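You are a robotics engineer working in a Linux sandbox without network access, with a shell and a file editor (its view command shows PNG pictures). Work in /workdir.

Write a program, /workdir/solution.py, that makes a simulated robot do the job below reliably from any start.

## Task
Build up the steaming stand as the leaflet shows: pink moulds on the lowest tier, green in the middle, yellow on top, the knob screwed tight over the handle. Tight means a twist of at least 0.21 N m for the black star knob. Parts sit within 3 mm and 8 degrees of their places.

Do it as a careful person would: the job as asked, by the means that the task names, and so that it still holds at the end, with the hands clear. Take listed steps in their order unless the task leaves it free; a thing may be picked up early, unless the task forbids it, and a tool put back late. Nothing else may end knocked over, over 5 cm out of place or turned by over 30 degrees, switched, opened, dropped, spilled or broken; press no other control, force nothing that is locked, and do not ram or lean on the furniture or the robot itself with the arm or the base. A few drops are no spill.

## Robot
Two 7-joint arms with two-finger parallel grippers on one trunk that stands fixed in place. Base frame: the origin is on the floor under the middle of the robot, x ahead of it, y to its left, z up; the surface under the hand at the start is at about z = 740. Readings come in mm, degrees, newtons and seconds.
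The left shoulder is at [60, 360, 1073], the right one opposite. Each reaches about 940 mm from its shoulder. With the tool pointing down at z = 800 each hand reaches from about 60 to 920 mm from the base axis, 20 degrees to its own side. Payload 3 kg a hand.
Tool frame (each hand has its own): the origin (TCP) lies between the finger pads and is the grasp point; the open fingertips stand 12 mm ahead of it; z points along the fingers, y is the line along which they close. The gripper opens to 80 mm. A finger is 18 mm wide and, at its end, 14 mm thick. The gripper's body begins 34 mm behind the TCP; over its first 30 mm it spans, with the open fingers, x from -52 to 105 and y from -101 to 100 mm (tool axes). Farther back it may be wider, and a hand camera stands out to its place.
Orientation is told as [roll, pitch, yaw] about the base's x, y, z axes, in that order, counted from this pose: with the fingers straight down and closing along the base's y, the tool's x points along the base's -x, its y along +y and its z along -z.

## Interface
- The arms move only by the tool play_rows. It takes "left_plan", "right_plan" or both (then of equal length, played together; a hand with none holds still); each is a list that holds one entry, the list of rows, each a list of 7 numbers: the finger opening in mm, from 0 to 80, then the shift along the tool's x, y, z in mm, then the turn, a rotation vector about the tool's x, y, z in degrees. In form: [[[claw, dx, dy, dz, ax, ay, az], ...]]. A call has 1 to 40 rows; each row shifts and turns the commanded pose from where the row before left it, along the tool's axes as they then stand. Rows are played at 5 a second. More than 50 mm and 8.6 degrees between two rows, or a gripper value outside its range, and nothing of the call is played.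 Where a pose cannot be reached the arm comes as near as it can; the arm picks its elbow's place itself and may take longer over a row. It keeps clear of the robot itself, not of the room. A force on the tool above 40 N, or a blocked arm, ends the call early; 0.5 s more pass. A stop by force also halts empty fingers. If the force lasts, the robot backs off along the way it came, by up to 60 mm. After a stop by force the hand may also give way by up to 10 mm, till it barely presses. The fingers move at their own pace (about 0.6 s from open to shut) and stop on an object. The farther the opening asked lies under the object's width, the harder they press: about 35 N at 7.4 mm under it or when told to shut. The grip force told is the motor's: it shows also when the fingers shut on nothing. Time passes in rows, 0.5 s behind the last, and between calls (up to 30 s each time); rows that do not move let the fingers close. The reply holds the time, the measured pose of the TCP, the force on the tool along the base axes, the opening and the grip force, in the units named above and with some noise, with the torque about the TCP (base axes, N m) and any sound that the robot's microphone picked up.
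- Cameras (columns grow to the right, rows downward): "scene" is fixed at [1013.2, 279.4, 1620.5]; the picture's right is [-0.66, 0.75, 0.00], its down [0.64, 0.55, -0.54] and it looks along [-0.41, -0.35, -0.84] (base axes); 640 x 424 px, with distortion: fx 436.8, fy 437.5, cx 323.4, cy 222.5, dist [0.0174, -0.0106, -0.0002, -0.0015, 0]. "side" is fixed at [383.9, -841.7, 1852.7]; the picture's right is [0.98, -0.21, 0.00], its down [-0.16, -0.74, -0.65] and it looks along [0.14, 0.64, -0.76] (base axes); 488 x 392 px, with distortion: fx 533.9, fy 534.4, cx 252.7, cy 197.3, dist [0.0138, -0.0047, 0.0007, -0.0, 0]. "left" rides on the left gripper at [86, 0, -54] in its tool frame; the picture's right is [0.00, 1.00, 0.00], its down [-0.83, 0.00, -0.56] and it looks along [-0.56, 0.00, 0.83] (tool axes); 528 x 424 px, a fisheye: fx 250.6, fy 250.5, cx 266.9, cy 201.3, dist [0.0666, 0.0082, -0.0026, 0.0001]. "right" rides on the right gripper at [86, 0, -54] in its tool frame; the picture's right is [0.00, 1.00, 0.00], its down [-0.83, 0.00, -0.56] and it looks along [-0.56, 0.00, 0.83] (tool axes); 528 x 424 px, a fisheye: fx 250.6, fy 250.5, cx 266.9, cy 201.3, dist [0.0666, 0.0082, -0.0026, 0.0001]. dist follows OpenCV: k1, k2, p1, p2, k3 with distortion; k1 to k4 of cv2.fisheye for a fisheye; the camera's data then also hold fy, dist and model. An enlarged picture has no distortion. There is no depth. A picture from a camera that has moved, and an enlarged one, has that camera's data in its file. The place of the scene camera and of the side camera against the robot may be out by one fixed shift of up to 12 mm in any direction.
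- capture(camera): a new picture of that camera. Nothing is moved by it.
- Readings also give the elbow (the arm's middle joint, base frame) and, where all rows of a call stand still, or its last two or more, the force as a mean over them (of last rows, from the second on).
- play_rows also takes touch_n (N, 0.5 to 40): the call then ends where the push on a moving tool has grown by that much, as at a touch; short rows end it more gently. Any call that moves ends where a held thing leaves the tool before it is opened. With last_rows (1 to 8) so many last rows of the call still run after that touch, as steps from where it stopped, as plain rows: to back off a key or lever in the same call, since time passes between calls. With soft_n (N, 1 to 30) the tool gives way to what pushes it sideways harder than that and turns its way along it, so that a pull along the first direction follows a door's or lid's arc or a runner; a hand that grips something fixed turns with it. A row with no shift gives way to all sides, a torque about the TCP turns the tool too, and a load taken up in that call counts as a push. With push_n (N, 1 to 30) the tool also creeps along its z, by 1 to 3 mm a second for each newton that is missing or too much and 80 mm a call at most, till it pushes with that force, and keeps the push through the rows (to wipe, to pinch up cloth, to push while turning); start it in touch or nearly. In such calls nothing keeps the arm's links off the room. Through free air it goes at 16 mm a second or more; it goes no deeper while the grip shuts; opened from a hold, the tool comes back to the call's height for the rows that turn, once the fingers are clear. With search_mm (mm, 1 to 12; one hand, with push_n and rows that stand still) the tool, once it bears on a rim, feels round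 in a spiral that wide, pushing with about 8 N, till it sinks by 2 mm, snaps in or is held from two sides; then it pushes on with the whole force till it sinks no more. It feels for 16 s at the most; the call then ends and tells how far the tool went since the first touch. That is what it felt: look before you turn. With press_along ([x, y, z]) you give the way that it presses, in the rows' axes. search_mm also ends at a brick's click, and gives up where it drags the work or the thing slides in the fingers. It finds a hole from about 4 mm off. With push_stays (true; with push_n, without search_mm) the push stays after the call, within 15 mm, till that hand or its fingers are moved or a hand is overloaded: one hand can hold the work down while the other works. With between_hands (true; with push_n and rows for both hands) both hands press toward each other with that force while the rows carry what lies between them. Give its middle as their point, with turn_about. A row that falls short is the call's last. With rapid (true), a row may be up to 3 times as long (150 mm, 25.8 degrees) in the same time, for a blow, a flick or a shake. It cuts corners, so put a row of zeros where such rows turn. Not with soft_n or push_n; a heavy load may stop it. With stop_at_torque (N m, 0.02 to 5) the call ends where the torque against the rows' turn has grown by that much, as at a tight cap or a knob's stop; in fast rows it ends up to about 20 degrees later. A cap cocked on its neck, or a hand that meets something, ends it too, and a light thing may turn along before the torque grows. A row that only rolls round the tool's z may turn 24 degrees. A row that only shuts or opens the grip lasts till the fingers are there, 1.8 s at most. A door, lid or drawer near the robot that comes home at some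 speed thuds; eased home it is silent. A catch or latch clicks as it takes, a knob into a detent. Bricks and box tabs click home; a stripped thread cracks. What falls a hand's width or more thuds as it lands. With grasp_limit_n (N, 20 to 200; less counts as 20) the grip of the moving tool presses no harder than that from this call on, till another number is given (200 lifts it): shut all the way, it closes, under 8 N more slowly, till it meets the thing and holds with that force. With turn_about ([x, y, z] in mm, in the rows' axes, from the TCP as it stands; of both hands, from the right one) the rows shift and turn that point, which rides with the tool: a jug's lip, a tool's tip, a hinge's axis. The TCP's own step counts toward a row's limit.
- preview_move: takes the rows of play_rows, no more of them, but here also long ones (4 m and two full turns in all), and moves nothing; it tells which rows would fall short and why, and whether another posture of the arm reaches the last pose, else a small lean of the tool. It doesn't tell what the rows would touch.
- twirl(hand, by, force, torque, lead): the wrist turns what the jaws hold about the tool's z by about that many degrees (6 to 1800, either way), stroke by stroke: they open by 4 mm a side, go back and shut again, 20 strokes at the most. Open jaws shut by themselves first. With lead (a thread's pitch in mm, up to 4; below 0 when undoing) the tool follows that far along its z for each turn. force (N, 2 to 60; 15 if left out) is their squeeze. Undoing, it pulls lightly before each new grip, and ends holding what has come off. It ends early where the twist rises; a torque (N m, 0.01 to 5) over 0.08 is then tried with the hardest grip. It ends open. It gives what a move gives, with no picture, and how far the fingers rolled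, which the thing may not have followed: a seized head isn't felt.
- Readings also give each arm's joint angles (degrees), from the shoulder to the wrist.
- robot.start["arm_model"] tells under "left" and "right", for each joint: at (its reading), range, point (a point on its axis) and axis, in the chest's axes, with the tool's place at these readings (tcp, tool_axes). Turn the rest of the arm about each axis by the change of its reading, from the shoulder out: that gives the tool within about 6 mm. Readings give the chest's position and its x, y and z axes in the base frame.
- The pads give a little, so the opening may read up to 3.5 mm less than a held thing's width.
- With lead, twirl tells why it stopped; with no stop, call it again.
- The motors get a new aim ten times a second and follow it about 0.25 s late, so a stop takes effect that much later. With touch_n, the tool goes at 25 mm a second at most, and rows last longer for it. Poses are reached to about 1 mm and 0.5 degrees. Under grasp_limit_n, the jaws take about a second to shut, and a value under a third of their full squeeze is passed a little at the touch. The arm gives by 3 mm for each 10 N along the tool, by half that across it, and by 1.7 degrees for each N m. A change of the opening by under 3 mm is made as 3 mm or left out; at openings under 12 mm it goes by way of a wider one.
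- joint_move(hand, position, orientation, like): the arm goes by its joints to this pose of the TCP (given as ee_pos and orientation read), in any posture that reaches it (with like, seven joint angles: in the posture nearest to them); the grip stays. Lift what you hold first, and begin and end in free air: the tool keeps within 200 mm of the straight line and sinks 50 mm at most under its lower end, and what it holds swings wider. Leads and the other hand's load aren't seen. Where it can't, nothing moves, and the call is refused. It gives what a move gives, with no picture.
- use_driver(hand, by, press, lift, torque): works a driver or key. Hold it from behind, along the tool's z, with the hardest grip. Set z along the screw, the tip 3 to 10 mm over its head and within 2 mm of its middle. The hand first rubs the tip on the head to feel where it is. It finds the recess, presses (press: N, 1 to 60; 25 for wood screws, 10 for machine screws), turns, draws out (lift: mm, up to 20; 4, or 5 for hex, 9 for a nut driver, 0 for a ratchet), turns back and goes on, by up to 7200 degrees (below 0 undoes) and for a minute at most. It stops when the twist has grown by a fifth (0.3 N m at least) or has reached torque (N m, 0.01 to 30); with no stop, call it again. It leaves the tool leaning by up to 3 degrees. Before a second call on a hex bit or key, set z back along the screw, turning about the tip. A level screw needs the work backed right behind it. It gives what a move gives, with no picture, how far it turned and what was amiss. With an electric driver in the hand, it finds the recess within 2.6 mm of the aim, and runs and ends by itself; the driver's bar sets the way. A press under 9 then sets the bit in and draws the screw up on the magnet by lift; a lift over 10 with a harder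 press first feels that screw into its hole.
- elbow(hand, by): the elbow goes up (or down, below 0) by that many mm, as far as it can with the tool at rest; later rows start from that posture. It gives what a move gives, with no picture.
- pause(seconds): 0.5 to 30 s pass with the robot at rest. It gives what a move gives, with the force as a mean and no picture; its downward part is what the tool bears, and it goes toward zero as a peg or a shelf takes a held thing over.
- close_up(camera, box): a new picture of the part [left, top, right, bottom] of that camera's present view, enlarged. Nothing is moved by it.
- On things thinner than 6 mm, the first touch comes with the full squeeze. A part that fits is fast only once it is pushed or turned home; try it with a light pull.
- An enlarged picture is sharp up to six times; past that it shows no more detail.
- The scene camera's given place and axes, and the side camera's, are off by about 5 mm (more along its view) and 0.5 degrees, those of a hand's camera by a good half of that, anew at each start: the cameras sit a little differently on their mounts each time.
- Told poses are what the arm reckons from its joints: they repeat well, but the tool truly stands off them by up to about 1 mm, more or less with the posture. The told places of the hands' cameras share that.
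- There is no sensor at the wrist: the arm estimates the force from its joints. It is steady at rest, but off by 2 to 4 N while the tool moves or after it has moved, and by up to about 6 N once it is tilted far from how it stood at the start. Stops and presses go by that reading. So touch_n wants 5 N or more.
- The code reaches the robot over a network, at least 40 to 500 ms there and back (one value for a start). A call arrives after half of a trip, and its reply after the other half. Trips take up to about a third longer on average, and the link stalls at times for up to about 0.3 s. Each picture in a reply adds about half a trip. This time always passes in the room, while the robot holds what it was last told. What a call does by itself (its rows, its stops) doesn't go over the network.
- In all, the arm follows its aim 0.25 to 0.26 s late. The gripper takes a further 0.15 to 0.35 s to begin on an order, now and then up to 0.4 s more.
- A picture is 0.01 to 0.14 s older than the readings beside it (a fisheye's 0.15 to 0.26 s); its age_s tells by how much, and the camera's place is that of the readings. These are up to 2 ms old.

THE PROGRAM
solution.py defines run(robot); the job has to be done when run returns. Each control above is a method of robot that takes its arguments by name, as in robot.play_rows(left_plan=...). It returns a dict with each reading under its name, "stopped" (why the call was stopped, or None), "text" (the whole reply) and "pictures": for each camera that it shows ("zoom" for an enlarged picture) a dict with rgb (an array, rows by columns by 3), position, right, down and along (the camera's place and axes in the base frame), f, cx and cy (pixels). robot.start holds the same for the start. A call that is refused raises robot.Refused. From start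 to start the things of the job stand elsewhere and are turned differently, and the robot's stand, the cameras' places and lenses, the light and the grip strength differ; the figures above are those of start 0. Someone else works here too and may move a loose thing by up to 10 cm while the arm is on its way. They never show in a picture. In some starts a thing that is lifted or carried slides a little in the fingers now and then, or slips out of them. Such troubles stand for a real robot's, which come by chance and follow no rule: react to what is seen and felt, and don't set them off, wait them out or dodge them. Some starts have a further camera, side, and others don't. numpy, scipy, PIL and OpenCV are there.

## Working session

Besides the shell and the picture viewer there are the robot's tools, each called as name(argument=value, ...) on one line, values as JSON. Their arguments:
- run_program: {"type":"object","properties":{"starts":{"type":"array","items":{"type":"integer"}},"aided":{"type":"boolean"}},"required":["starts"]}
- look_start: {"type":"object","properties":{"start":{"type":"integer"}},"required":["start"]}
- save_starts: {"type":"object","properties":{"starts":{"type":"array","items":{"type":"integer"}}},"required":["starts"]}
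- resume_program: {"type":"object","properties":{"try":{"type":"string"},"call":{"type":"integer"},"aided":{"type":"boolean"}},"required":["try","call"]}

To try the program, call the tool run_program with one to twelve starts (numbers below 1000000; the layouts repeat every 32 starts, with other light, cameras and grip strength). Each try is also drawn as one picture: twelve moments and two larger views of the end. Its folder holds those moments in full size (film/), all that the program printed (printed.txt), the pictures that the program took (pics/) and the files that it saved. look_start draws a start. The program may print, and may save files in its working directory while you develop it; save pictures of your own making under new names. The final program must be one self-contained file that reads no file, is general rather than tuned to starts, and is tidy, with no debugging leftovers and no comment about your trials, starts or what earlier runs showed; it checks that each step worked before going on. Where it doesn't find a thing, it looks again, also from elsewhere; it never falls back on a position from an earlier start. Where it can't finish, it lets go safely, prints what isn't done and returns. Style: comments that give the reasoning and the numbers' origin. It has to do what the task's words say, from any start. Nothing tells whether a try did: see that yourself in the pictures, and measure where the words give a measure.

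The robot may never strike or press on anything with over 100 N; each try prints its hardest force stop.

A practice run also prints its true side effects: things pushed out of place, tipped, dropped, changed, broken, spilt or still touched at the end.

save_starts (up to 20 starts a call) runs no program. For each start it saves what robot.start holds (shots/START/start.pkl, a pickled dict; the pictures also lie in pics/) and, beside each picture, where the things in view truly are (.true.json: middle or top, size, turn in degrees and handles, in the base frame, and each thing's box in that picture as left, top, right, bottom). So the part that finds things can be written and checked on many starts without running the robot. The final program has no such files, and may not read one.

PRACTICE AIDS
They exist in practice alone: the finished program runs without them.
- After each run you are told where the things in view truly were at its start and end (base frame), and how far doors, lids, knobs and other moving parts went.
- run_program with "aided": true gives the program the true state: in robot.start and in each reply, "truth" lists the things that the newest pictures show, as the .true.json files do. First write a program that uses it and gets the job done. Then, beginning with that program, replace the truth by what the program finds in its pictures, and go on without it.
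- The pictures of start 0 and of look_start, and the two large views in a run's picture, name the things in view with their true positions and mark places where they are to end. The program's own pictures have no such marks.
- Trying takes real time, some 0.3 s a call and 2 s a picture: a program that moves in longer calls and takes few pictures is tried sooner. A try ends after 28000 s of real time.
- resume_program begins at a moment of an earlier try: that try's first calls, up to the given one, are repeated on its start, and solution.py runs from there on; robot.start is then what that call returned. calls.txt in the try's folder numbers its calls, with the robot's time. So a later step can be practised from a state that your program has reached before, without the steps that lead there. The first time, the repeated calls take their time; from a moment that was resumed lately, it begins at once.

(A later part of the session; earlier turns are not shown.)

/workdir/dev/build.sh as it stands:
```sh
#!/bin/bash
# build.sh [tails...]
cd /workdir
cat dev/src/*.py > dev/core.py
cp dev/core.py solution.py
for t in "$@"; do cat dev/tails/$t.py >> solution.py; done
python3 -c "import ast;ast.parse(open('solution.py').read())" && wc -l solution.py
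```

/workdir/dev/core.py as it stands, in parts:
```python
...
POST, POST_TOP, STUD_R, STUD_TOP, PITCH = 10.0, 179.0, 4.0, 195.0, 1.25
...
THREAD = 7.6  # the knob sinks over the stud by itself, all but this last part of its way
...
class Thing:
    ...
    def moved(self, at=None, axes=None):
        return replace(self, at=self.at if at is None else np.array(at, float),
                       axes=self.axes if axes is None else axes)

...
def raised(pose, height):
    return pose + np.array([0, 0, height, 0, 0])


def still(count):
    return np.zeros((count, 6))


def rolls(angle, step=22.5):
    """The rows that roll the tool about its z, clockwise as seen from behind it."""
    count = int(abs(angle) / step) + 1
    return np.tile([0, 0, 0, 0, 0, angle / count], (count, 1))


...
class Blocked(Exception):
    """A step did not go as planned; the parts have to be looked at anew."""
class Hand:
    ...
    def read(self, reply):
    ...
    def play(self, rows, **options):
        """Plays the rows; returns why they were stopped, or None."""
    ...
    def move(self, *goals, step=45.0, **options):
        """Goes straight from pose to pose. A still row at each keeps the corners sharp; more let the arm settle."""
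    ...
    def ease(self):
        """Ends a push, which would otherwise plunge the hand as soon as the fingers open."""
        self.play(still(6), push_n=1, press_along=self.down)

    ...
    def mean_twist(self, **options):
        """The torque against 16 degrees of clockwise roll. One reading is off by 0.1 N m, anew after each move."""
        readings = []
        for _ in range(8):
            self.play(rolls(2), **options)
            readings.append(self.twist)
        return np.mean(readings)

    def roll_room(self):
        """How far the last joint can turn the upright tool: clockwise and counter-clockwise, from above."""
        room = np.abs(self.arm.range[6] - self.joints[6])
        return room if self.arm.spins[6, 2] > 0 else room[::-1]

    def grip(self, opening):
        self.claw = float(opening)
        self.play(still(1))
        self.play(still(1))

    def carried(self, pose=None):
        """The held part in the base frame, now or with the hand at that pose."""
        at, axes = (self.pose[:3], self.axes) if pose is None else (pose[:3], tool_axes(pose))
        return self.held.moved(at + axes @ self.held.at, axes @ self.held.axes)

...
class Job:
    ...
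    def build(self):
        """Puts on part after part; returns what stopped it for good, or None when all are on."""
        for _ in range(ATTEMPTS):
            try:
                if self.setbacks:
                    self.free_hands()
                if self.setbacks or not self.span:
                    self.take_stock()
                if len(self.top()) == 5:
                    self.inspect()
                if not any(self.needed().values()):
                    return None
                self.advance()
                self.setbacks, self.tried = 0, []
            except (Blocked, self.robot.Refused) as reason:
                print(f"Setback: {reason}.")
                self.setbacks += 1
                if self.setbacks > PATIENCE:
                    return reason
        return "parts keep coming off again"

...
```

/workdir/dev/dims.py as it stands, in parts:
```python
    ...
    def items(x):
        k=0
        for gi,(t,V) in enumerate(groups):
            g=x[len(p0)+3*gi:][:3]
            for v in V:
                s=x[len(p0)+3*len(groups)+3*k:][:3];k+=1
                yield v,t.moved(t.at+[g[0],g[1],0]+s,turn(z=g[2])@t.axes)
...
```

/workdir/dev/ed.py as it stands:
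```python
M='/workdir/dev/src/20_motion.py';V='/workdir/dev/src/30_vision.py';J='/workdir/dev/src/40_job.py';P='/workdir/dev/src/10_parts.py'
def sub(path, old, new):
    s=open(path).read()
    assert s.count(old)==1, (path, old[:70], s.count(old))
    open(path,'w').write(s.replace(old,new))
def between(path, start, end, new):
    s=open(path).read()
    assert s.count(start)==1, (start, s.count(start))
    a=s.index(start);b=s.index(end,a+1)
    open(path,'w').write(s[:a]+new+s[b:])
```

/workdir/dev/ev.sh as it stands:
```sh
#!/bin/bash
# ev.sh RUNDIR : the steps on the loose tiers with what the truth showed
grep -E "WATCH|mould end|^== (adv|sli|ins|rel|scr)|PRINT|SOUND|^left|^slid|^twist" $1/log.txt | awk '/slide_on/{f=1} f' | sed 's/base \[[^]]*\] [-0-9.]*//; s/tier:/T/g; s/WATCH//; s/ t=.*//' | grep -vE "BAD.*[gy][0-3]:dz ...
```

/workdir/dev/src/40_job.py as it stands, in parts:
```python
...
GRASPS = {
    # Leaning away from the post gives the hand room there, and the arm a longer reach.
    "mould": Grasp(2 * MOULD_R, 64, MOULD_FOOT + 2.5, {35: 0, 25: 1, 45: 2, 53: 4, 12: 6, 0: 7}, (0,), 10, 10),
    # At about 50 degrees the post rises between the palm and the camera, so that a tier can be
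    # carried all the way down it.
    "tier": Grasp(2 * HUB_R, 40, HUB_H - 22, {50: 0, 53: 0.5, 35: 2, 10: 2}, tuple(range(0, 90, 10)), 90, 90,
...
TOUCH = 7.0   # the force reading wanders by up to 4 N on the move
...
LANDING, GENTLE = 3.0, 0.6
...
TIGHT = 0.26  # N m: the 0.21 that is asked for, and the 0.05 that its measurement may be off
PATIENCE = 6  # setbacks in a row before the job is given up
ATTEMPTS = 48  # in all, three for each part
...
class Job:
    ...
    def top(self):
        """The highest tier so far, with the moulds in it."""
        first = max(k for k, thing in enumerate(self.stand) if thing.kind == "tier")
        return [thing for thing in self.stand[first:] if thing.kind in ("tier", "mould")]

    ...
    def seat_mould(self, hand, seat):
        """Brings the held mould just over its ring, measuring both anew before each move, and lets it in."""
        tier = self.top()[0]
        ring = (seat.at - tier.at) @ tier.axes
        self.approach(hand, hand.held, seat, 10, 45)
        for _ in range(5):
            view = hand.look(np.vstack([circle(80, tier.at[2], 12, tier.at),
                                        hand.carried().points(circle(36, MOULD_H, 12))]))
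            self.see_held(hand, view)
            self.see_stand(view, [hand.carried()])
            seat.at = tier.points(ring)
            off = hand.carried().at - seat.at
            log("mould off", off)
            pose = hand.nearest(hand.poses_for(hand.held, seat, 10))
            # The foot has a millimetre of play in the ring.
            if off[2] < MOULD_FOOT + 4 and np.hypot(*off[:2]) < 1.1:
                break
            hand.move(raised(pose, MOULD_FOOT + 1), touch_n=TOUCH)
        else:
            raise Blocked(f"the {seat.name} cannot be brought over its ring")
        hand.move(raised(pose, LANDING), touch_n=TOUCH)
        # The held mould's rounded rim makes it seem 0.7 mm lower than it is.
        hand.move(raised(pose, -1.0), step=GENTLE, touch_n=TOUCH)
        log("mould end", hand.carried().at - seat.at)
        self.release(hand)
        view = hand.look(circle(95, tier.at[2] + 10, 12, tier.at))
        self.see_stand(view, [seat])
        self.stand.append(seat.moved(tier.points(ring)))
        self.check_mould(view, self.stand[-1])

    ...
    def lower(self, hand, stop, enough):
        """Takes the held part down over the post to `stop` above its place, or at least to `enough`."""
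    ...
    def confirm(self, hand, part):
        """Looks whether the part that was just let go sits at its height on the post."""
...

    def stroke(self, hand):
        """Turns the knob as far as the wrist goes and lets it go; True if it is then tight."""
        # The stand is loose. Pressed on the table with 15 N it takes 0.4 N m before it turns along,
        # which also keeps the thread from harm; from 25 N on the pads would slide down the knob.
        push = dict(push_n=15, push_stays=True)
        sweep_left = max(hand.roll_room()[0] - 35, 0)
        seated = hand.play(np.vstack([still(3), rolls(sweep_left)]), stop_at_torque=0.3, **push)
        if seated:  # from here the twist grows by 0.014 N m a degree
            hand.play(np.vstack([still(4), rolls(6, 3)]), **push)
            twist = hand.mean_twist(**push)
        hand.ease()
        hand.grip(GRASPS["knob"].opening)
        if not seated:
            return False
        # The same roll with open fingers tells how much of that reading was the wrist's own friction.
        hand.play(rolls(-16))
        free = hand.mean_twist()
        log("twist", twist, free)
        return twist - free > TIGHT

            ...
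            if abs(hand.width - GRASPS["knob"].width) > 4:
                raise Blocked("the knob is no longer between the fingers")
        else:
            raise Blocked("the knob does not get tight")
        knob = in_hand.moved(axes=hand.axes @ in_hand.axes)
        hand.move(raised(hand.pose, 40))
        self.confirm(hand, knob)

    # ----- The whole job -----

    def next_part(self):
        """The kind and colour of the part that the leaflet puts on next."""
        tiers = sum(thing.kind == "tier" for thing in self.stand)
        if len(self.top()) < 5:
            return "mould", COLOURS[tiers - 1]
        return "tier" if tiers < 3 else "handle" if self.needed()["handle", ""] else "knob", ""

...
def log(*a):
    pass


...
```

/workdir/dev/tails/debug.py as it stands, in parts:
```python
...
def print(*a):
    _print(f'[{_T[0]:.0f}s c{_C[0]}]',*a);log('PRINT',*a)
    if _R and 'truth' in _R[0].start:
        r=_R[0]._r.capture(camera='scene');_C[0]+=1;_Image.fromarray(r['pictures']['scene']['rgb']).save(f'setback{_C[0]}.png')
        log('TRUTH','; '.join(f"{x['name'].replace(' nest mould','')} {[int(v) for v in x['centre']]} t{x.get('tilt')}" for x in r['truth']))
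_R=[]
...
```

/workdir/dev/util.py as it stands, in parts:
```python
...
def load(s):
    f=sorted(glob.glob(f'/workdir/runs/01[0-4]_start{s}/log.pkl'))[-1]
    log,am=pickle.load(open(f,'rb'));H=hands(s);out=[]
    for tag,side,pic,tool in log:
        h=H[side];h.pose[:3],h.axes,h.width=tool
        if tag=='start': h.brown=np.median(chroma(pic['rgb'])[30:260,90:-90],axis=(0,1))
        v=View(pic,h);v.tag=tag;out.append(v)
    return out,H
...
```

```bash
cd /workdir; python3 - <<EOF
import json
t=json.load(open('shots/0/pics/000_scene.true.json')) if __import__('os').path.exists('shots/0/pics/000_scene.true.json') else None
print(str(t)[:1500])
EOF
ls shots | head -3; ls shots/0 shots/0/pics; ls dev/tails
```

```text
{'time_s': 0.0, 'things': [{'name': 'steaming stand base', 'centre': [656.0, -30.0, 837.0], 'size': [142.0, 142.0, 195.0], 'yaw': -90.0, 'tilt': 0, 'foot_top_z': [740.0, 935.0], 'box': [286, 202, 365, 283]}, {'name': 'pink nest mould', 'centre': [394.0, 217.0, 753.0], 'size': [54.0, 54.0, 26.0], 'yaw': 166.0, 'tilt': 0, 'foot_top_z': [740.0, 766.0], 'box': [469, 222, 495, 246]}, {'name': 'pink nest mould', 'centre': [707.0, -290.0, 753.0], 'size': [54.0, 54.0, 26.0], 'yaw': -93.0, 'tilt': 0, 'foot_top_z': [740.0, 766.0], 'box': [217, 190, 241, 212]}, {'name': 'pink nest mould', 'centre': [837.0, 220.0, 753.0], 'size': [54.0, 54.0, 26.0], 'yaw': -16.0, 'tilt': 0, 'foot_top_z': [740.0, 766.0], 'box': [350, 374, 380, 406]}, {'name': 'pink nest mould', 'centre': [526.0, -109.0, 753.0], 'size': [54.0, 54.0, 26.0], 'yaw': -150.0, 'tilt': 0, 'foot_top_z': [740.0, 766.0], 'box': [324, 184, 347, 206]}, {'name': 'steaming tier', 'centre': [851.0, 100.0, 763.0], 'size': [142.0, 142.0, 46.0], 'yaw': -90.0, 'tilt': 0, 'foot_top_z': [740.0, 786.0], 'box': [267, 314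, 355, 404]}, {'name': 'green nest mould', 'centre': [682.0, 220.0, 753.0], 'size': [54.0, 54.0, 26.0], 'yaw': 48.0, 'tilt': 0, 'foot_top_z': [740.0, 766.0], 'box': [398, 314, 426, 343]}, {'name': 'green nest mould', 'centre': [588.0, -282.0, 753.0], 'size': [54.0, 54.0, 26.0], 'yaw': 56.0, 'tilt': 0, 'foot_top_z': [740.0, 766.0], 'box': [255, 163, 278, 184]}, {'name': 'green nest mould', 'centre': [652.0, -160.0, 753.0], 'size':
0
1
10
shots/0:
pics
start.pkl
truth.json

shots/0/pics:
000_left.json
000_left.png
000_left.true.json
000_right.json
000_right.png
000_right.true.json
000_scene.json
000_scene.png
000_scene.true.json
000_side.json
000_side.png
000_side.true.json
debug.py
exp.py
gather.py
t2.py
t3.py
t4.py
t6.py
t7.py
```

```bash
cd /workdir; for d in runs/0[23]* runs/040*; do n=$(grep -c "" $d/calls.txt); [ $n -gt 150 ] && [ -f $d/printed.txt ] && { echo "$d ($n): $(grep -E 'Setback|Done|Not done' $d/printed.txt | sed 's/Setback: //' | head -6 | cut -c1-75 | tr '\n' ' ')"; }; done | cut -c1-420 | head -40
```

```text
runs/020_start1 (324): 
runs/021_start1 (369): 
runs/022_start1 (385): 
runs/023_start1 (382): 
runs/024_start1 (327): 
runs/025_start27 (483): [357s c181] the tier slipped out of the fingers. [446s c232] the stand is no longer where it was seen. [526s c274] the yellow mould does not sit in its ring. [560s c288] the right arm was stopped on its way: stopped in row 30 (right  [651s c323] the stand cannot be found. [760s c363] the stand is no longer where it was seen. 
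runs/025_start5 (420): [386s c219] the stand is no longer where it was seen. [441s c243] the stand is no longer where it was seen. [740s c419] Done: all parts are on the stand, and the knob is tight. 
runs/025_start8 (551): [314s c138] the stand is no longer where it was seen. [388s c172] the stand is no longer where it was seen. [437s c192] the stand is no longer where it was seen. [637s c279] the fingers met something on their way down to the yellow mould [668s c293] the stand is no longer where it was seen. [718s c314] the stand is no longer where it was seen. 
runs/025_start9 (602): [244s c137] the stand is no longer where it was seen. [284s c158] the stand is no longer where it was seen. [327s c179] the stand is no longer where it was seen. [368s c199] the stand is no longer where it was seen. [429s c234] the stand is no longer where it was seen. [465s c253] the stand is no longer where it was seen. 
runs/026_start5 (171): 
runs/027_start5 (163): 
runs/028_start5 (189): 
runs/029_start5 (336): 
runs/030_start5 (476): 
runs/031_start5 (330): 
runs/032_start27 (470): [312s c140] a green mould does not sit in its ring. [535s c243] the yellow mould is no longer where it was seen. [578s c266] a yellow mould does not sit in its ring. [750s c348] a yellow mould does not sit in its ring. [862s c405] no grip can put the knob on. [887s c416] no grip can put the knob on. 
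runs/032_start5 (472): [312s c166] a green mould does not sit in its ring. [397s c217] a green mould does not sit in its ring. [592s c318] a yellow mould does not sit in its ring. [690s c371] a yellow mould does not sit in its ring. [712s c383] the fingers shut to 29 mm, not on the yellow mould. [736s c399] the fingers shut to 26 mm, not on the yellow mould. 
runs/032_start8 (895): [273s c112] the green mould is no longer where it was seen. [330s c136] a green mould does not sit in its ring. [487s c198] a green mould does not sit in its ring. [561s c232] a green mould does not sit in its ring. [682s c284] the green mould is no longer where it was seen. [716s c296] the green mould is no longer where it was seen. 
runs/032_start9 (624): [293s c155] a green mould does not sit in its ring. [567s c306] a yellow mould does not sit in its ring. [633s c340] a yellow mould does not sit in its ring. [701s c377] a yellow mould does not sit in its ring. [764s c410] a yellow mould does not sit in its ring. [827s c445] a yellow mould does not sit in its ring. 
runs/033_start5 (294): 
runs/034_start5 (21668): 
runs/035_start1 (318): [351s c178] a green mould does not sit in its ring. [395s c199] the green mould is no longer where it was seen. [435s c222] the fingers shut to 26 mm, not on the green mould. [462s c238] the fingers shut to 26 mm, not on the green mould. [492s c257] the green mould is no longer where it was seen. [546s c285] the green mould is no longer where it was seen. 
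runs/035_start5 (391): [408s c207] the yellow mould slipped out of the fingers. [545s c276] no grip can put the yellow mould on. [584s c295] no grip can put the yellow mould on. [604s c305] the handle is no longer where it was seen. [641s c327] no grip can put the yellow mould on. [678s c346] no grip can put the yellow mould on. 
runs/035_start8 (425): [437s c186] the post is no longer where it was seen. [622s c264] a yellow mould does not sit in its ring. [664s c279] the fingers shut to 31 mm, not on the yellow mould. [703s c295] the fingers shut to 26 mm, not on the yellow mould. [750s c313] the fingers shut to 26 mm, not on the yellow mould. [893s c359] the stand cannot be found. 
runs/035_start9 (321): [325s c171] the stand is no longer where it was seen. [382s c199] the stand is no longer where it was seen. [423s c221] the stand is no longer where it was seen. [465s c243] the stand is no longer where it was seen. [508s c265] the stand is no longer where it was seen. [550s c287] the stand is no longer where it was seen. 
runs/036_start9 (174): 
runs/037_start9 (216): 
runs/038_start9 (288): 
runs/039_start9 (220): 
runs/040_start1 (427): [208s c104] the tier is no longer where it was seen. [411s c200] the stand is no longer where it was seen. [499s c237] the stand cannot be found. [589s c272] the stand cannot be found. [682s c308] the stand cannot be found. [774s c345] the stand cannot be found. 
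runs/040_start5 (518): [166s c89] the fingers shut to 0 mm, not on the pink mould. [826s c436] a yellow mould does not sit in its ring. [902s c475] a yellow mould does not sit in its ring. [991s c517] Done: all parts are on the stand, and the knob is tight. 
runs/040_start8 (606): [976s c412] the stand is no longer where it was seen. [1118s c453] the stand cannot be found. [1257s c496] the stand cannot be found. [1288s c508] a yellow mould does not sit in its ring. [1427s c551] the stand cannot be found. [1568s c594] the stand cannot be found. 
runs/040_start9 (654): [400s c199] the stand is no longer where it was seen. [444s c228] the stand is no longer where it was seen. [492s c261] a green mould does not sit in its ring. [557s c298] a green mould does not sit in its ring. [601s c319] the green mould is no longer where it was seen. [1048s c576] a yellow mould does not sit in its ring. 
```

```bash
cd /workdir/dev; cp -r src bak/src_c9 2>/dev/null; python3 - <<'EOF'
from ed import *
sub(J,'''        hand.move(raised(pose, LANDING), touch_n=TOUCH)
        # The held mould's rounded rim makes it seem 0.7 mm lower than it is.
        hand.move(raised(pose, -1.0), step=GENTLE, touch_n=TOUCH)
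''','''        # The held mould's rounded rim makes it seem 0.7 mm lower than it is. It is let go a
        # millimetre above its seat, unless it has to press a tipped tier back level.
        tipped = tier is not self.stand[1] and len(self.top()) == 2
        hand.move(raised(pose, LANDING), touch_n=TOUCH)
        hand.move(raised(pose, -0.7 if tipped else 0.4), step=GENTLE, touch_n=TOUCH)
''')
between(J,'    def stroke(self, hand):','    # ----- The whole job -----','''    def tighten(self, hand):
        """Gives the knob a short, firm turn and lets it go; True if it is then tight."""
        hand.move(np.r_[hand.pose[:3], hand.pose[3] + max(120 - hand.roll_room()[0], 0), 0])
        hand.grip(0)
        if abs(hand.width - GRASPS["knob"].width) > 4:
            raise Blocked("the knob is no longer between the fingers")
        # The stand is loose. Pressed on the table with 15 N it takes 0.45 N m before it turns along,
        # which also keeps the thread from harm; from 25 N on the pads would slide down the knob.
        push = dict(push_n=15, push_stays=True)
        bears = hand.play(np.vstack([still(3), rolls(60, 5)]), stop_at_torque=0.3, **push)
        if bears:  # from here the twist grows by 0.014 N m a degree
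            hand.play(still(4), **push)
            twist = hand.mean_twist(**push)
        hand.ease()
        hand.grip(GRASPS["knob"].opening)
        if not bears:
            return False
        # The same roll with open fingers tells how much of that reading was the wrist's own friction.
        hand.play(rolls(-16))
        free = hand.mean_twist()
        log("twist", twist, free)
        return twist - free > TIGHT

    def screw_on(self, hand):
        """Screws the held knob down until it is tight."""
        if np.hypot(*(hand.carried().at - self.stand[0].at)[:2]) > STUD_R:  # else it is on its thread already
            self.lower(hand, 0, THREAD + 4)
        in_hand, hand.held = hand.held, None
        turns = THREAD / PITCH
        for _ in range(8):
            # A hard grip would drag the stand about with every waver of the wrist, so the knob is run
            # down with a light one. That may slip unfelt once the knob bears: hence the count of turns.
            bears, rolled = hand.twirl(360 * np.clip(turns + 0.25, 0.5, 5), 3)
            turns -= rolled / 360
            if (bears or turns <= 0) and self.tighten(hand):
                break
        else:
            raise Blocked("the knob does not get tight")
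        knob = in_hand.moved(axes=hand.axes @ in_hand.axes)
        hand.move(raised(hand.pose, 40))
        self.confirm(hand, knob)

''')
sub(M,'''    def roll_room(self):''','''    def twirl(self, angle, force):
        """Turns the knob down its thread; returns whether the twist rose, and how far the fingers rolled."""
        reply = self.robot.twirl(hand=self.side, by=float(angle), force=force, lead=PITCH)
        self.read(reply)
        self.claw = self.width
        log("twirl", {k: v for k, v in reply.items() if not k.startswith(("left", "right", "chest", "text", "pict", "truth"))})
        return bool(reply["stopped"]), reply.get("fingers rolled", angle)

    def roll_room(self):''')
EOF
cat >> tails/debug.py <<'EOF'
def _peek(label):
    if _R and 'truth' in _R[0].start:
        r=_R[0].capture(camera='scene');log('PEEK',label,[(x['centre'],x['yaw'],x['tilt'],{k:v for k,v in x.items() if k not in('name','centre','yaw','tilt','size','box','foot_top_z')}) for x in r['truth'] if 'knob' in x['name']])
def _after(cls,name):
    f=getattr(cls,name)
    def g(self,*a,**k):
        r=f(self,*a,**k);_peek(name);return r
    setattr(cls,name,g)
_after(Hand,'twirl');_after(Job,'tighten')
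EOF
sed -i 's/|^twist"/|^twist|^twirl|^PEEK"/' ev.sh
sed -i 's/^PATIENCE = 6/PATIENCE = 6/' src/40_job.py
cat >> tails/debug.py <<'EOF'
PATIENCE=2
EOF
./build.sh debug; grep -n "def between" -A8 ed.py; grep -n "The whole job" src/40_job.py
```

```text
1667 solution.py
6:def between(path, start, end, new):
7-    s=open(path).read()
8-    assert s.count(start)==1, (start, s.count(start))
9-    a=s.index(start);b=s.index(end,a+1)
10-    open(path,'w').write(s[:a]+new+s[b:])
538:    # ----- The whole job -----
```

run_program(starts=[6,11,12,13], aided=true)

```text
start 6: the program ran to its end; ended at 898 s after 396 calls; force stops 0; side effects: none; picture: runs/043_start6/film.png
truly, at the start (base frame, mm): steaming stand base middle [634.0, -121.0, 837.0], turned -91.0 degrees; pink nest mould middle [579.0, 0.0, 753.0], turned -98.0 degrees; pink nest mould middle [418.0, -291.0, 753.0], turned 138.0 degrees; pink nest mould middle [688.0, 21.0, 753.0], turned 126.0 degrees; pink nest mould middle [405.0, -400.0, 753.0], turned -127.0 degrees; steaming tier middle [837.0, 44.0, 763.0], turned -91.0 degrees; green nest mould middle [426.0, 0.0, 753.0], turned 25.0 degrees; green nest mould middle [516.0, -345.0, 753.0], turned -140.0 degrees; green nest mould middle [438.0, -181.0, 753.0], turned -88.0 degrees; green nest mould middle [828.0, -110.0, 753.0], turned 91.0 degrees; steaming tier middle [815.0, -243.0, 763.0], turned -100.0 degrees; yellow nest mould middle [533.0, 98.0, 753.0], turned 40.0 degrees; yellow nest mould middle [614.0, -245.0, 753.0], turned 2.0 degrees; yellow nest mould middle [806.0, -387.0, 753.0], turned -65.0 degrees; yellow nest mould middle [430.0, -101.0, 753.0], turned -99.0 degrees; wooden lifting handle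 middle [510.0, -42.0, 747.0], turned -98.0 degrees
truly, at the end (base frame, mm): steaming stand base middle [639.0, -129.0, 837.0], turned -103.0 degrees; pink nest mould middle [609.0, -82.0, 775.0], turned 11.0 degrees; pink nest mould middle [591.0, -160.0, 775.0], turned 37.0 degrees; pink nest mould middle [688.0, -99.0, 775.0], turned 85.0 degrees; pink nest mould middle [669.0, -178.0, 775.0], turned -99.0 degrees; steaming tier middle [639.0, -130.0, 883.0], turned -104.0 degrees; green nest mould middle [687.0, -100.0, 821.0], turned 94.0 degrees; green nest mould middle [669.0, -178.0, 821.0], turned 116.0 degrees; green nest mould middle [591.0, -160.0, 821.0], turned -121.0 degrees; green nest mould middle [605.0, -78.0, 828.0], turned -83.0 degrees; steaming tier middle [639.0, -130.0, 837.0], turned -103.0 degrees; yellow nest mould middle [668.0, -179.0, 867.0], turned -119.0 degrees; yellow nest mould middle [687.0, -97.0, 872.0], turned -150.0 degrees; yellow nest mould middle [633.0, -93.0, 876.0], turned 146.0 degrees; yellow nest mould middle [590.0, -159.0, 867.0], turned 64.0 degrees; wooden lifting handle middle [639.0, -129.0, 913.0], turned -103.0 degrees
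[856s c369] Setback: the stand is no longer where it was seen.
[865s c377] Setback: a yellow mould does not sit in its ring.
[885s c389] Setback: the fingers shut to 0 mm, not on the yellow mould.
[897s c395] Not done, because the fingers shut to 0 mm, not on the yellow mould. Still to go on: 1 x yellow mould.

start 11: the program ran to its end; ended at 897 s after 411 calls; force stops 0; side effects: none; picture: runs/043_start11/film.png
truly, at the start (base frame, mm): steaming stand base middle [680.0, 78.0, 837.0], turned -88.0 degrees; pink nest mould middle [539.0, 222.0, 753.0], turned -84.0 degrees; pink nest mould middle [565.0, -48.0, 753.0], turned -8.0 degrees; pink nest mould middle [392.0, 195.0, 753.0], turned -67.0 degrees; pink nest mould middle [351.0, -81.0, 753.0], turned -76.0 degrees; steaming tier middle [851.0, 200.0, 763.0], turned -90.0 degrees; green nest mould middle [730.0, 301.0, 753.0], turned -153.0 degrees; green nest mould middle [540.0, -175.0, 753.0], turned -55.0 degrees; green nest mould middle [697.0, -90.0, 753.0], turned 23.0 degrees; green nest mould middle [731.0, 215.0, 753.0], turned 111.0 degrees; steaming tier middle [851.0, -60.0, 763.0], turned -90.0 degrees; yellow nest mould middle [550.0, 319.0, 753.0], turned -112.0 degrees; yellow nest mould middle [522.0, 43.0, 753.0], turned -108.0 degrees; yellow nest mould middle [643.0, -211.0, 753.0], turned -87.0 degrees; yellow nest mould middle [639.0, 254.0, 753.0], turned 127.0 degrees; wooden lifting handle middle [515.0, 143.0, 747.0], turned 22.0 degrees
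truly, at the end (base frame, mm): steaming stand base middle [680.0, 76.0, 837.0], turned -111.0 degrees; pink nest mould middle [703.0, 24.0, 775.0], turned -108.0 degrees; pink nest mould middle [732.0, 99.0, 775.0], turned -121.0 degrees; pink nest mould middle [657.0, 129.0, 775.0], turned 90.0 degrees; pink nest mould middle [628.0, 53.0, 775.0], turned -10.0 degrees; steaming tier middle [680.0, 76.0, 837.0], turned -115.0 degrees; green nest mould middle [700.0, 23.0, 821.0], turned 11.0 degrees; green nest mould middle [664.0, 128.0, 827.0], turned 41.0 degrees; green nest mould middle [733.0, 96.0, 821.0], turned -137.0 degrees; green nest mould middle [626.0, 57.0, 821.0], turned -55.0 degrees; steaming tier middle [681.0, 77.0, 883.0], turned 159.0 degrees; yellow nest mould middle [629.0, 53.0, 867.0], turned -166.0 degrees; yellow nest mould middle [704.0, 25.0, 867.0], turned 19.0 degrees; yellow nest mould middle [658.0, 129.0, 867.0], turned 80.0 degrees; yellow nest mould middle [732.0, 100.0, 867.0], turned 123.0 degrees; wooden lifting handle middle [680.0, 76.0, 913.0], turned -21.0 degrees
[386s c203] Setback: a green mould does not sit in its ring.
[870s c397] Setback: the stand is no longer where it was seen.
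[896s c410] Done: all parts are on the stand, and the knob is tight.

start 12: the program ran to its end; ended at 961 s after 371 calls; force stops 0; side effects: none; picture: runs/043_start12/film.png
truly, at the start (base frame, mm): steaming stand base middle [673.0, -35.0, 837.0], turned -95.0 degrees; pink nest mould middle [455.0, 118.0, 753.0], turned 148.0 degrees; pink nest mould middle [572.0, -237.0, 753.0], turned 105.0 degrees; pink nest mould middle [820.0, 227.0, 753.0], turned -20.0 degrees; pink nest mould middle [650.0, -295.0, 753.0], turned 84.0 degrees; steaming tier middle [851.0, 100.0, 763.0], turned -90.0 degrees; green nest mould middle [597.0, 216.0, 753.0], turned 24.0 degrees; green nest mould middle [453.0, -124.0, 753.0], turned -163.0 degrees; green nest mould middle [658.0, -168.0, 753.0], turned 61.0 degrees; green nest mould middle [698.0, 163.0, 753.0], turned 94.0 degrees; steaming tier middle [851.0, -160.0, 763.0], turned -90.0 degrees; yellow nest mould middle [458.0, -36.0, 753.0], turned -1.0 degrees; yellow nest mould middle [541.0, -118.0, 753.0], turned 179.0 degrees; yellow nest mould middle [772.0, -292.0, 753.0], turned -170.0 degrees; yellow nest mould middle [616.0, 110.0, 753.0], turned -126.0 degrees; wooden lifting handle middle [536.0, 19.0, 747.0], turned -104.0 degrees
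truly, at the end (base frame, mm): steaming stand base middle [678.0, -35.0, 837.0], turned -106.0 degrees; pink nest mould middle [705.0, -85.0, 775.0], turned 76.0 degrees; pink nest mould middle [728.0, -8.0, 775.0], turned 113.0 degrees; pink nest mould middle [628.0, -62.0, 775.0], turned 137.0 degrees; pink nest mould middle [652.0, 14.0, 775.0], turned -127.0 degrees; steaming tier middle [678.0, -36.0, 883.0], turned -17.0 degrees; green nest mould middle [652.0, 14.0, 821.0], turned -178.0 degrees; green nest mould middle [628.0, -62.0, 821.0], turned 145.0 degrees; green nest mould middle [704.0, -85.0, 821.0], turned 18.0 degrees; green nest mould middle [729.0, -8.0, 821.0], turned 132.0 degrees; steaming tier middle [679.0, -35.0, 837.0], turned 163.0 degrees; yellow nest mould middle [728.0, -9.0, 867.0], turned 38.0 degrees; yellow nest mould middle [628.0, -62.0, 867.0], turned 136.0 degrees; yellow nest mould middle [652.0, 14.0, 867.0], turned -21.0 degrees; yellow nest mould middle [704.0, -86.0, 867.0], turned 63.0 degrees; wooden lifting handle middle [678.0, -36.0, 913.0], turned 163.0 degrees
[931s c357] Setback: the stand is no longer where it was seen.
[961s c370] Done: all parts are on the stand, and the knob is tight.

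start 13: the program ran to its end; ended at 868 s after 353 calls; force stops 0; side effects: none; picture: runs/043_start13/film.png
truly, at the start (base frame, mm): steaming stand base middle [680.0, -30.0, 837.0], turned -97.0 degrees; pink nest mould middle [473.0, 108.0, 753.0], turned 169.0 degrees; pink nest mould middle [852.0, -306.0, 753.0], turned -89.0 degrees; pink nest mould middle [702.0, 159.0, 753.0], turned 21.0 degrees; pink nest mould middle [547.0, -205.0, 753.0], turned -35.0 degrees; steaming tier middle [851.0, 100.0, 763.0], turned -90.0 degrees; green nest mould middle [604.0, 202.0, 753.0], turned -46.0 degrees; green nest mould middle [459.0, -105.0, 753.0], turned -7.0 degrees; green nest mould middle [731.0, -175.0, 753.0], turned 44.0 degrees; green nest mould middle [834.0, 225.0, 753.0], turned -124.0 degrees; steaming tier middle [851.0, -160.0, 763.0], turned -90.0 degrees; yellow nest mould middle [476.0, 220.0, 753.0], turned 63.0 degrees; yellow nest mould middle [639.0, -162.0, 753.0], turned -30.0 degrees; yellow nest mould middle [726.0, -275.0, 753.0], turned 54.0 degrees; yellow nest mould middle [605.0, 102.0, 753.0], turned 125.0 degrees; wooden lifting handle middle [477.0, 2.0, 747.0], turned 87.0 degrees
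truly, at the end (base frame, mm): steaming stand base middle [681.0, -29.0, 837.0], turned -110.0 degrees; pink nest mould middle [705.0, -80.0, 775.0], turned -174.0 degrees; pink nest mould middle [658.0, 23.0, 775.0], turned -62.0 degrees; pink nest mould middle [630.0, -52.0, 775.0], turned 89.0 degrees; pink nest mould middle [733.0, -5.0, 775.0], turned -28.0 degrees; steaming tier middle [682.0, -29.0, 883.0], turned -111.0 degrees; green nest mould middle [629.0, -52.0, 821.0], turned 81.0 degrees; green nest mould middle [657.0, 23.0, 821.0], turned 161.0 degrees; green nest mould middle [704.0, -79.0, 821.0], turned -8.0 degrees; green nest mould middle [733.0, -5.0, 821.0], turned -167.0 degrees; steaming tier middle [681.0, -29.0, 837.0], turned 160.0 degrees; yellow nest mould middle [705.0, -80.0, 867.0], turned 170.0 degrees; yellow nest mould middle [631.0, -52.0, 867.0], turned -44.0 degrees; yellow nest mould middle [659.0, 23.0, 867.0], turned 170.0 degrees; yellow nest mould middle [733.0, -6.0, 867.0], turned 102.0 degrees; wooden lifting handle middle [682.0, -28.0, 913.0], turned 159.0 degrees
[847s c340] Setback: the stand is no longer where it was seen.
[868s c352] Done: all parts are on the stand, and the knob is tight.
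```

```bash
cd /workdir; for s in 6 11 12 13; do echo "=== $s"; dev/ev.sh runs/043_start$s | grep -vE "^left|^slid|== insp|== slide" | head -60 | cut -c1-200; done 2>&1 | head -190; grep "CALL twirl" runs/043_start*/log.txt | cut -c1-330
```

```text
=== 6
    c137  
    c145  Tz837 t0 y0
mould end [ 0.68 -0.57  0.31]
    c162  Tz837 t2 y0
mould end [-0.51  0.49 -0.91]
    c178  Tz837 t0 y0
mould end [ 0.41 -0.35  0.71]
    c195  Tz837 t0 y0
mould end [ 0.1  -0.05  0.67]
    c211  Tz837 t0 y0
    c213  Tz837 t0 y0
    c223  Tz837 t0 y0
    c231  Tz883 t0 y0 | Tz837 t0 y0
mould end [ 0.1  -0.91 -0.41]
    c249  Tz883 t1 y-1 | Tz837 t0 y0
mould end [0.47 0.54 0.27]
    c265  Tz883 t0 y0 | Tz837 t0 y0
mould end [ 0.39 -0.41 -0.01]
    c282  Tz883 t0 y0 | Tz837 t0 y0
mould end [0.26 0.47 0.1 ]
    c298  Tz883 t0 y-1 | Tz837 t0 y0
    c300  Tz883 t0 y-1 | Tz837 t0 y0
    c310  Tz883 t0 y-1 | Tz837 t0 y0
    c318  Tz883 t0 y-1 | Tz837 t0 y0 | handle:z913 t0 y0
    c320  Tz883 t0 y-1 | Tz837 t0 y0 | handle:z913 t0 y0
== screw_on c328
    c330  Tz883 t0 y-1 | Tz837 t0 y0 | handle:z913 t0 y0
twirl {'stopped': None, 'clock': 705.8, 'fingers rolled': 1080.0, 'strokes': 7}
    c335  Tz883 t0 y-1 | Tz837 t0 y0 | handle:z913 t0 y0
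PEEK twirl []
twirl {'stopped': None, 'clock': 770.7, 'fingers rolled': 900.0, 'strokes': 6}
    c337  Tz883 t0 y-1 | Tz837 t0 y0 | handle:z913 t0 y0
PEEK twirl []
twirl {'stopped': 'it turns too hard, or the strokes slip, at about 0.42 N m', 'clock': 823.6, 'fingers rolled': 207.0, 'strokes': 6}
    c339 BAD  Tz883 t0 y-1 | g1:dz0 t0 dyaw15 | g0:dz0 t0 dyaw-9 | g3:dz0 t0 dyaw-5 | Tz837 t0 y0 | y2:dz9 t0 dyaw9 | y3:dz0 t0 dyaw-4 | handle:z913 t0 y-1
PEEK twirl []
twist 0.5 0.09
    c365 BAD  Tz883 t0 y-1 | Tz837 t0 y0 | y2:dz9 t0 dyaw1 | handle:z913 t0 y0
PEEK tighten []
PRINT Setback: the stand is no longer where it was seen.
PRINT Setback: a yellow mould does not sit in its ring.
== relay c383
PRINT Setback: the fingers shut to 0 mm, not on the yellow mould.
PRINT Not done, because the fingers shut to 0 mm, not on the yellow mould. Still to go on: 1 x yellow mould.
=== 11
    c125  
    c133  Tz837 t0 y0
mould end [-0.21  0.07  0.75]
    c149  Tz837 t1 y0
mould end [-0.1  -0.85 -0.82]
    c166 BAD  Tz837 t0 y-4 | g3:dz5 t13 dyaw-7
    c168 BAD  Tz837 t0 y-4 | g3:dz5 t13 dyaw0
mould end [-0.32  0.22  0.31]
    c182 BAD  Tz837 t0 y-4 | g3:dz5 t13 dyaw0
mould end [ 0.44 -0.29  0.86]
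    c199 BAD  Tz837 t0 y-4 | g3:dz5 t13 dyaw0
    c201 BAD  Tz837 t0 y-4 | g3:dz5 t13 dyaw0
PRINT Setback: a green mould does not sit in its ring.
    c207 BAD  Tz837 t0 y-4 | g3:dz5 t13 dyaw0
== relay c210
    c212 BAD  Tz837 t0 y-4 | g3:dz5 t13 dyaw0
    c223  Tz837 t0 y-4
    c231 BAD  Tz837 t0 y-4 | g3:dz11 t0 dyaw3
mould end [-0.02 -0.08 -0.19]
    c237  Tz837 t0 y-4
    c239  Tz837 t0 y-4
    c251  Tz837 t0 y-4
    c259  Tz837 t0 y-4 | Tz883 t0 y0
mould end [0.1  0.2  0.39]
    c276  Tz837 t0 y-4 | Tz883 t0 y0
mould end [ 0.06  0.32 -0.75]
    c293  Tz837 t0 y-4 | Tz883 t0 y0
mould end [ 0.17  0.59 -0.3 ]
    c310  Tz837 t0 y-4 | Tz883 t0 y0
mould end [0.12 0.82 0.26]
    c326  Tz837 t0 y-4 | Tz883 t0 y0
    c328  Tz837 t0 y-4 | Tz883 t0 y0
    c338  Tz837 t0 y-4 | Tz883 t0 y0
    c346  Tz837 t0 y-4 | Tz883 t0 y0 | handle:z913 t0 y0
    c348  Tz837 t0 y-4 | Tz883 t0 y0 | handle:z913 t0 y0
== screw_on c356
    c358  Tz837 t0 y-4 | Tz883 t0 y0 | handle:z913 t0 y0
twirl {'stopped': None, 'clock': 739.4, 'fingers rolled': 1160.0, 'strokes': 7}
    c363  Tz837 t0 y-3 | Tz883 t0 y1 | handle:z913 t0 y1
PEEK twirl []
twirl {'stopped': None, 'clock': 799.7, 'fingers rolled': 910.0, 'strokes': 6}
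    c365  Tz837 t0 y-3 | Tz883 t0 y0 | handle:z913 t0 y1
PEEK twirl []
twirl {'stopped': 'it turns too hard, or the strokes slip, at about 0.36 N m', 'clock': 840.8, 'fingers rolled': 174.0, 'strokes': 5}
    c367 BAD  Tz837 t0 y-4 | g0:dz0 t0 dyaw-5 | g2:dz6 t20 dyaw-2 | Tz883 t0 y0 | handle:z913 t0 y0
PEEK twirl []
twist 0.36 0.08
    c393 BAD  Tz837 t0 y-4 | g2:dz6 t20 dyaw0 | Tz883 t0 y0 | handle:z913 t0 y0
PEEK tighten []
    c395 BAD  Tz837 t0 y-4 | g2:dz6 t20 dyaw0 | Tz883 t0 y0 | handle:z913 t0 y0
    c397 BAD  Tz837 t0 y-4 | g2:dz6 t20 dyaw0 | Tz883 t0 y0 | handle:z913 t0 y0
PRINT Setback: the stand is no longer where it was seen.
    c401 BAD  Tz837 t0 y-4 | g2:dz6 t20 dyaw0 | Tz883 t0 y0 | handle:z913 t0 y0
    c406 BAD  Tz837 t0 y-4 | g2:dz6 t20 dyaw0 | Tz883 t0 y0 | handle:z913 t0 y0
PRINT Done: all parts are on the stand, and the knob is tight.
=== 12
    c126  
    c134  Tz837 t0 y0
mould end [-0.66 -0.54  0.66]
    c150  Tz837 t0 y0
mould end [ 0.23 -0.5  -0.25]
    c166  Tz837 t0 y0
mould end [ 0.1  -0.18  0.3 ]
    c183  Tz837 t0 y0
mould end [ 0.1  -0.01  0.83]
    c199  Tz837 t0 y0
    c201  Tz837 t0 y0
    c212  Tz837 t0 y0
    c220  Tz883 t0 y0 | Tz837 t0 y0
mould end [-0.02 -0.15  0.53]
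    c237  Tz883 t2 y0 | Tz837 t0 y0
mould end [-0.4  -0.13 -0.58]
    c253  Tz883 t0 y0 | Tz837 t0 y0
mould end [ 0.07 -0.05  0.76]
    c270  Tz883 t0 y0 | Tz837 t0 y0
mould end [ 0.4  -0.1   0.06]
    c286  Tz883 t0 y0 | Tz837 t0 y0
    c288  Tz883 t0 y0 | Tz837 t0 y0
    c298  Tz883 t0 y0 | Tz837 t0 y0
    c306  Tz883 t0 y0 | Tz837 t0 y0 | handle:z913 t0 y0
    c308  Tz883 t0 y0 | Tz837 t0 y0 | handle:z913 t0 y0
== screw_on c316
    c318  Tz883 t0 y0 | Tz837 t0 y0 | handle:z913 t0 y0
twirl {'stopped': None, 'clock': 783.3, 'fingers rolled': 960.0, 'strokes': 6}
    c323  Tz883 t0 y-1 | Tz837 t0 y-1 | handle:z913 t0 y-1
PEEK twirl []
twirl {'stopped': None, 'clock': 843.5, 'fingers rolled': 900.0, 'strokes': 6}
    c325  Tz883 t0 y0 | Tz837 t0 y0 | handle:z913 t0 y0
PEEK twirl []
twirl {'stopped': 'it turns too hard, or the strokes slip, at about 0.32 N m', 'clock': 893.5, 'fingers rolled': 325.0, 'strokes': 6}
    c327  Tz883 t0 y-1 | Tz837 t0 y-1 | handle:z913 t0 y-1
PEEK twirl []
twist 0.3 -0.21
    c353  Tz883 t0 y-1 | Tz837 t0 y-1 | handle:z913 t0 y-1
PEEK tighten []
    c355  Tz883 t0 y-1 | Tz837 t0 y-1 | handle:z913 t0 y-1
    c357  Tz883 t0 y-1 | Tz837 t0 y-1 | handle:z913 t0 y-1
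PRINT Setback: the stand is no longer where it was seen.
    c361  Tz883 t0 y-1 | Tz837 t0 y-1 | handle:z913 t0 y-1
    c366  Tz883 t0 y-1 | Tz837 t0 y-1 | handle:z913 t0 y-1
PRINT Done: all parts are on the stand, and the knob is tight.
=== 13
    c107  
    c115  Tz837 t0 y-1
mould end [-0.26 -0.36  0.52]
    c131  Tz837 t1 y-1
mould end [ 0.13  0.08 -0.7 ]
    c147  Tz837 t0 y-1
mould end [-0.21  0.47  0.01]
    c164  Tz837 t0 y-1
mould end [-0.18 -0.16  0.91]
    c181  Tz837 t0 y-1
    c183  Tz837 t0 y-1
    c193  Tz837 t0 y-1
    c201  Tz883 t0 y-1 | Tz837 t0 y-1
mould end [-0.12  0.3   0.2 ]
    c218  Tz883 t1 y-1 | Tz837 t0 y-1
mould end [-0.11  0.05 -0.37]
    c235  Tz883 t0 y-1 | Tz837 t0 y-1
mould end [ 0.02  0.28 -0.15]
    c252  Tz883 t0 y-1 | Tz837 t0 y-1
mould end [-0.12  0.48  0.65]
    c268  Tz883 t0 y-1 | Tz837 t0 y-1
    c270  Tz883 t0 y-1 | Tz837 t0 y-1
    c281  Tz883 t0 y-1 | Tz837 t0 y-1
    c289  Tz883 t0 y-1 | Tz837 t0 y-1 | handle:z913 t0 y-1
    c291  Tz883 t0 y-1 | Tz837 t0 y-1 | handle:z913 t0 y-1
== screw_on c299
    c301  Tz883 t0 y-1 | Tz837 t0 y-1 | handle:z913 t0 y-1
twirl {'stopped': None, 'clock': 700.3, 'fingers rolled': 1010.0, 'strokes': 7}
    c306  Tz883 t0 y-1 | Tz837 t0 y-1 | handle:z913 t0 y-1
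PEEK twirl []
twirl {'stopped': None, 'clock': 761.9, 'fingers rolled': 890.0, 'strokes': 6}
    c308  Tz883 t0 y-1 | Tz837 t0 y-1 | handle:z913 t0 y-1
PEEK twirl []
twirl {'stopped': 'it turns too hard, or the strokes slip, at about 0.40 N m', 'clock': 815.4, 'fingers rolled': 272.0, 'strokes': 6}
    c310  Tz883 t0 y-1 | Tz837 t0 y-1 | handle:z913 t0 y-1
PEEK twirl []
twist 0.53 0.05
    c336  Tz883 t0 y-1 | Tz837 t0 y0 | handle:z913 t0 y-1
PEEK tighten []
    c338  Tz883 t0 y-1 | Tz837 t0 y0 | handle:z913 t0 y-1
    c340  Tz883 t0 y-1 | Tz837 t0 y0 | handle:z913 t0 y-1
PRINT Setback: the stand is no longer where it was seen.
runs/043_start11/log.txt:   CALL twirl {'hand': 'right', 'by': 1800.0, 'force': 3, 'lead': 1.25} | None | fingers rolled: 1160.0 strokes: 7
runs/043_start11/log.txt:   CALL twirl {'hand': 'right', 'by': 1118.8, 'force': 3, 'lead': 1.25} | None | fingers rolled: 910.0 strokes: 6
runs/043_start11/log.txt:   CALL twirl {'hand': 'right', 'by': 208.8, 'force': 3, 'lead': 1.25} | it turns too hard, or the strokes slip, at about 0.36 N m | fingers rolled: 174.0 strokes: 5 stopped: it turns too hard, or the strokes slip, at about 0.36 N m
runs/043_start12/log.txt:   CALL twirl {'hand': 'left', 'by': 1800.0, 'force': 3, 'lead': 1.25} | None | fingers rolled: 960.0 strokes: 6
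runs/043_start12/log.txt:   CALL twirl {'hand': 'left', 'by': 1318.8000000000002, 'force': 3, 'lead': 1.25} | None | fingers rolled: 900.0 strokes: 6
runs/043_start12/log.txt:   CALL twirl {'hand': 'left', 'by': 418.80000000000007, 'force': 3, 'lead': 1.25} | it turns too hard, or the strokes slip, at about 0.32 N m | fingers rolled: 325.0 strokes: 6 stopped: it turns too hard, or the strokes slip, at about 0.32 N m
runs/043_start13/log.txt:   CALL twirl {'hand': 'right', 'by': 1800.0, 'force': 3, 'lead': 1.25} | None | fingers rolled: 1010.0 strokes: 7
runs/043_start13/log.txt:   CALL twirl {'hand': 'right', 'by': 1268.8000000000002, 'force': 3, 'lead': 1.25} | None | fingers rolled: 890.0 strokes: 6
runs/043_start13/log.txt:   CALL twirl {'hand': 'right', 'by': 378.80000000000007, 'force': 3, 'lead': 1.25} | it turns too hard, or the strokes slip, at about 0.40 N m | fingers rolled: 272.0 strokes: 6 stopped: it turns too hard, or the strokes slip, at about 0.40 N m
runs/043_start6/log.txt:   CALL twirl {'hand': 'right', 'by': 1800.0, 'force': 3, 'lead': 1.25} | None | fingers rolled: 1080.0 strokes: 7
runs/043_start6/log.txt:   CALL twirl {'hand': 'right', 'by': 1198.8, 'force': 3, 'lead': 1.25} | None | fingers rolled: 900.0 strokes: 6
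runs/043_start6/log.txt:   CALL twirl {'hand': 'right', 'by': 298.8, 'force': 3, 'lead': 1.25} | it turns too hard, or the strokes slip, at about 0.42 N m | fingers rolled: 207.0 strokes: 6 stopped: it turns too hard, or the strokes slip, at about 0.42 N m
```

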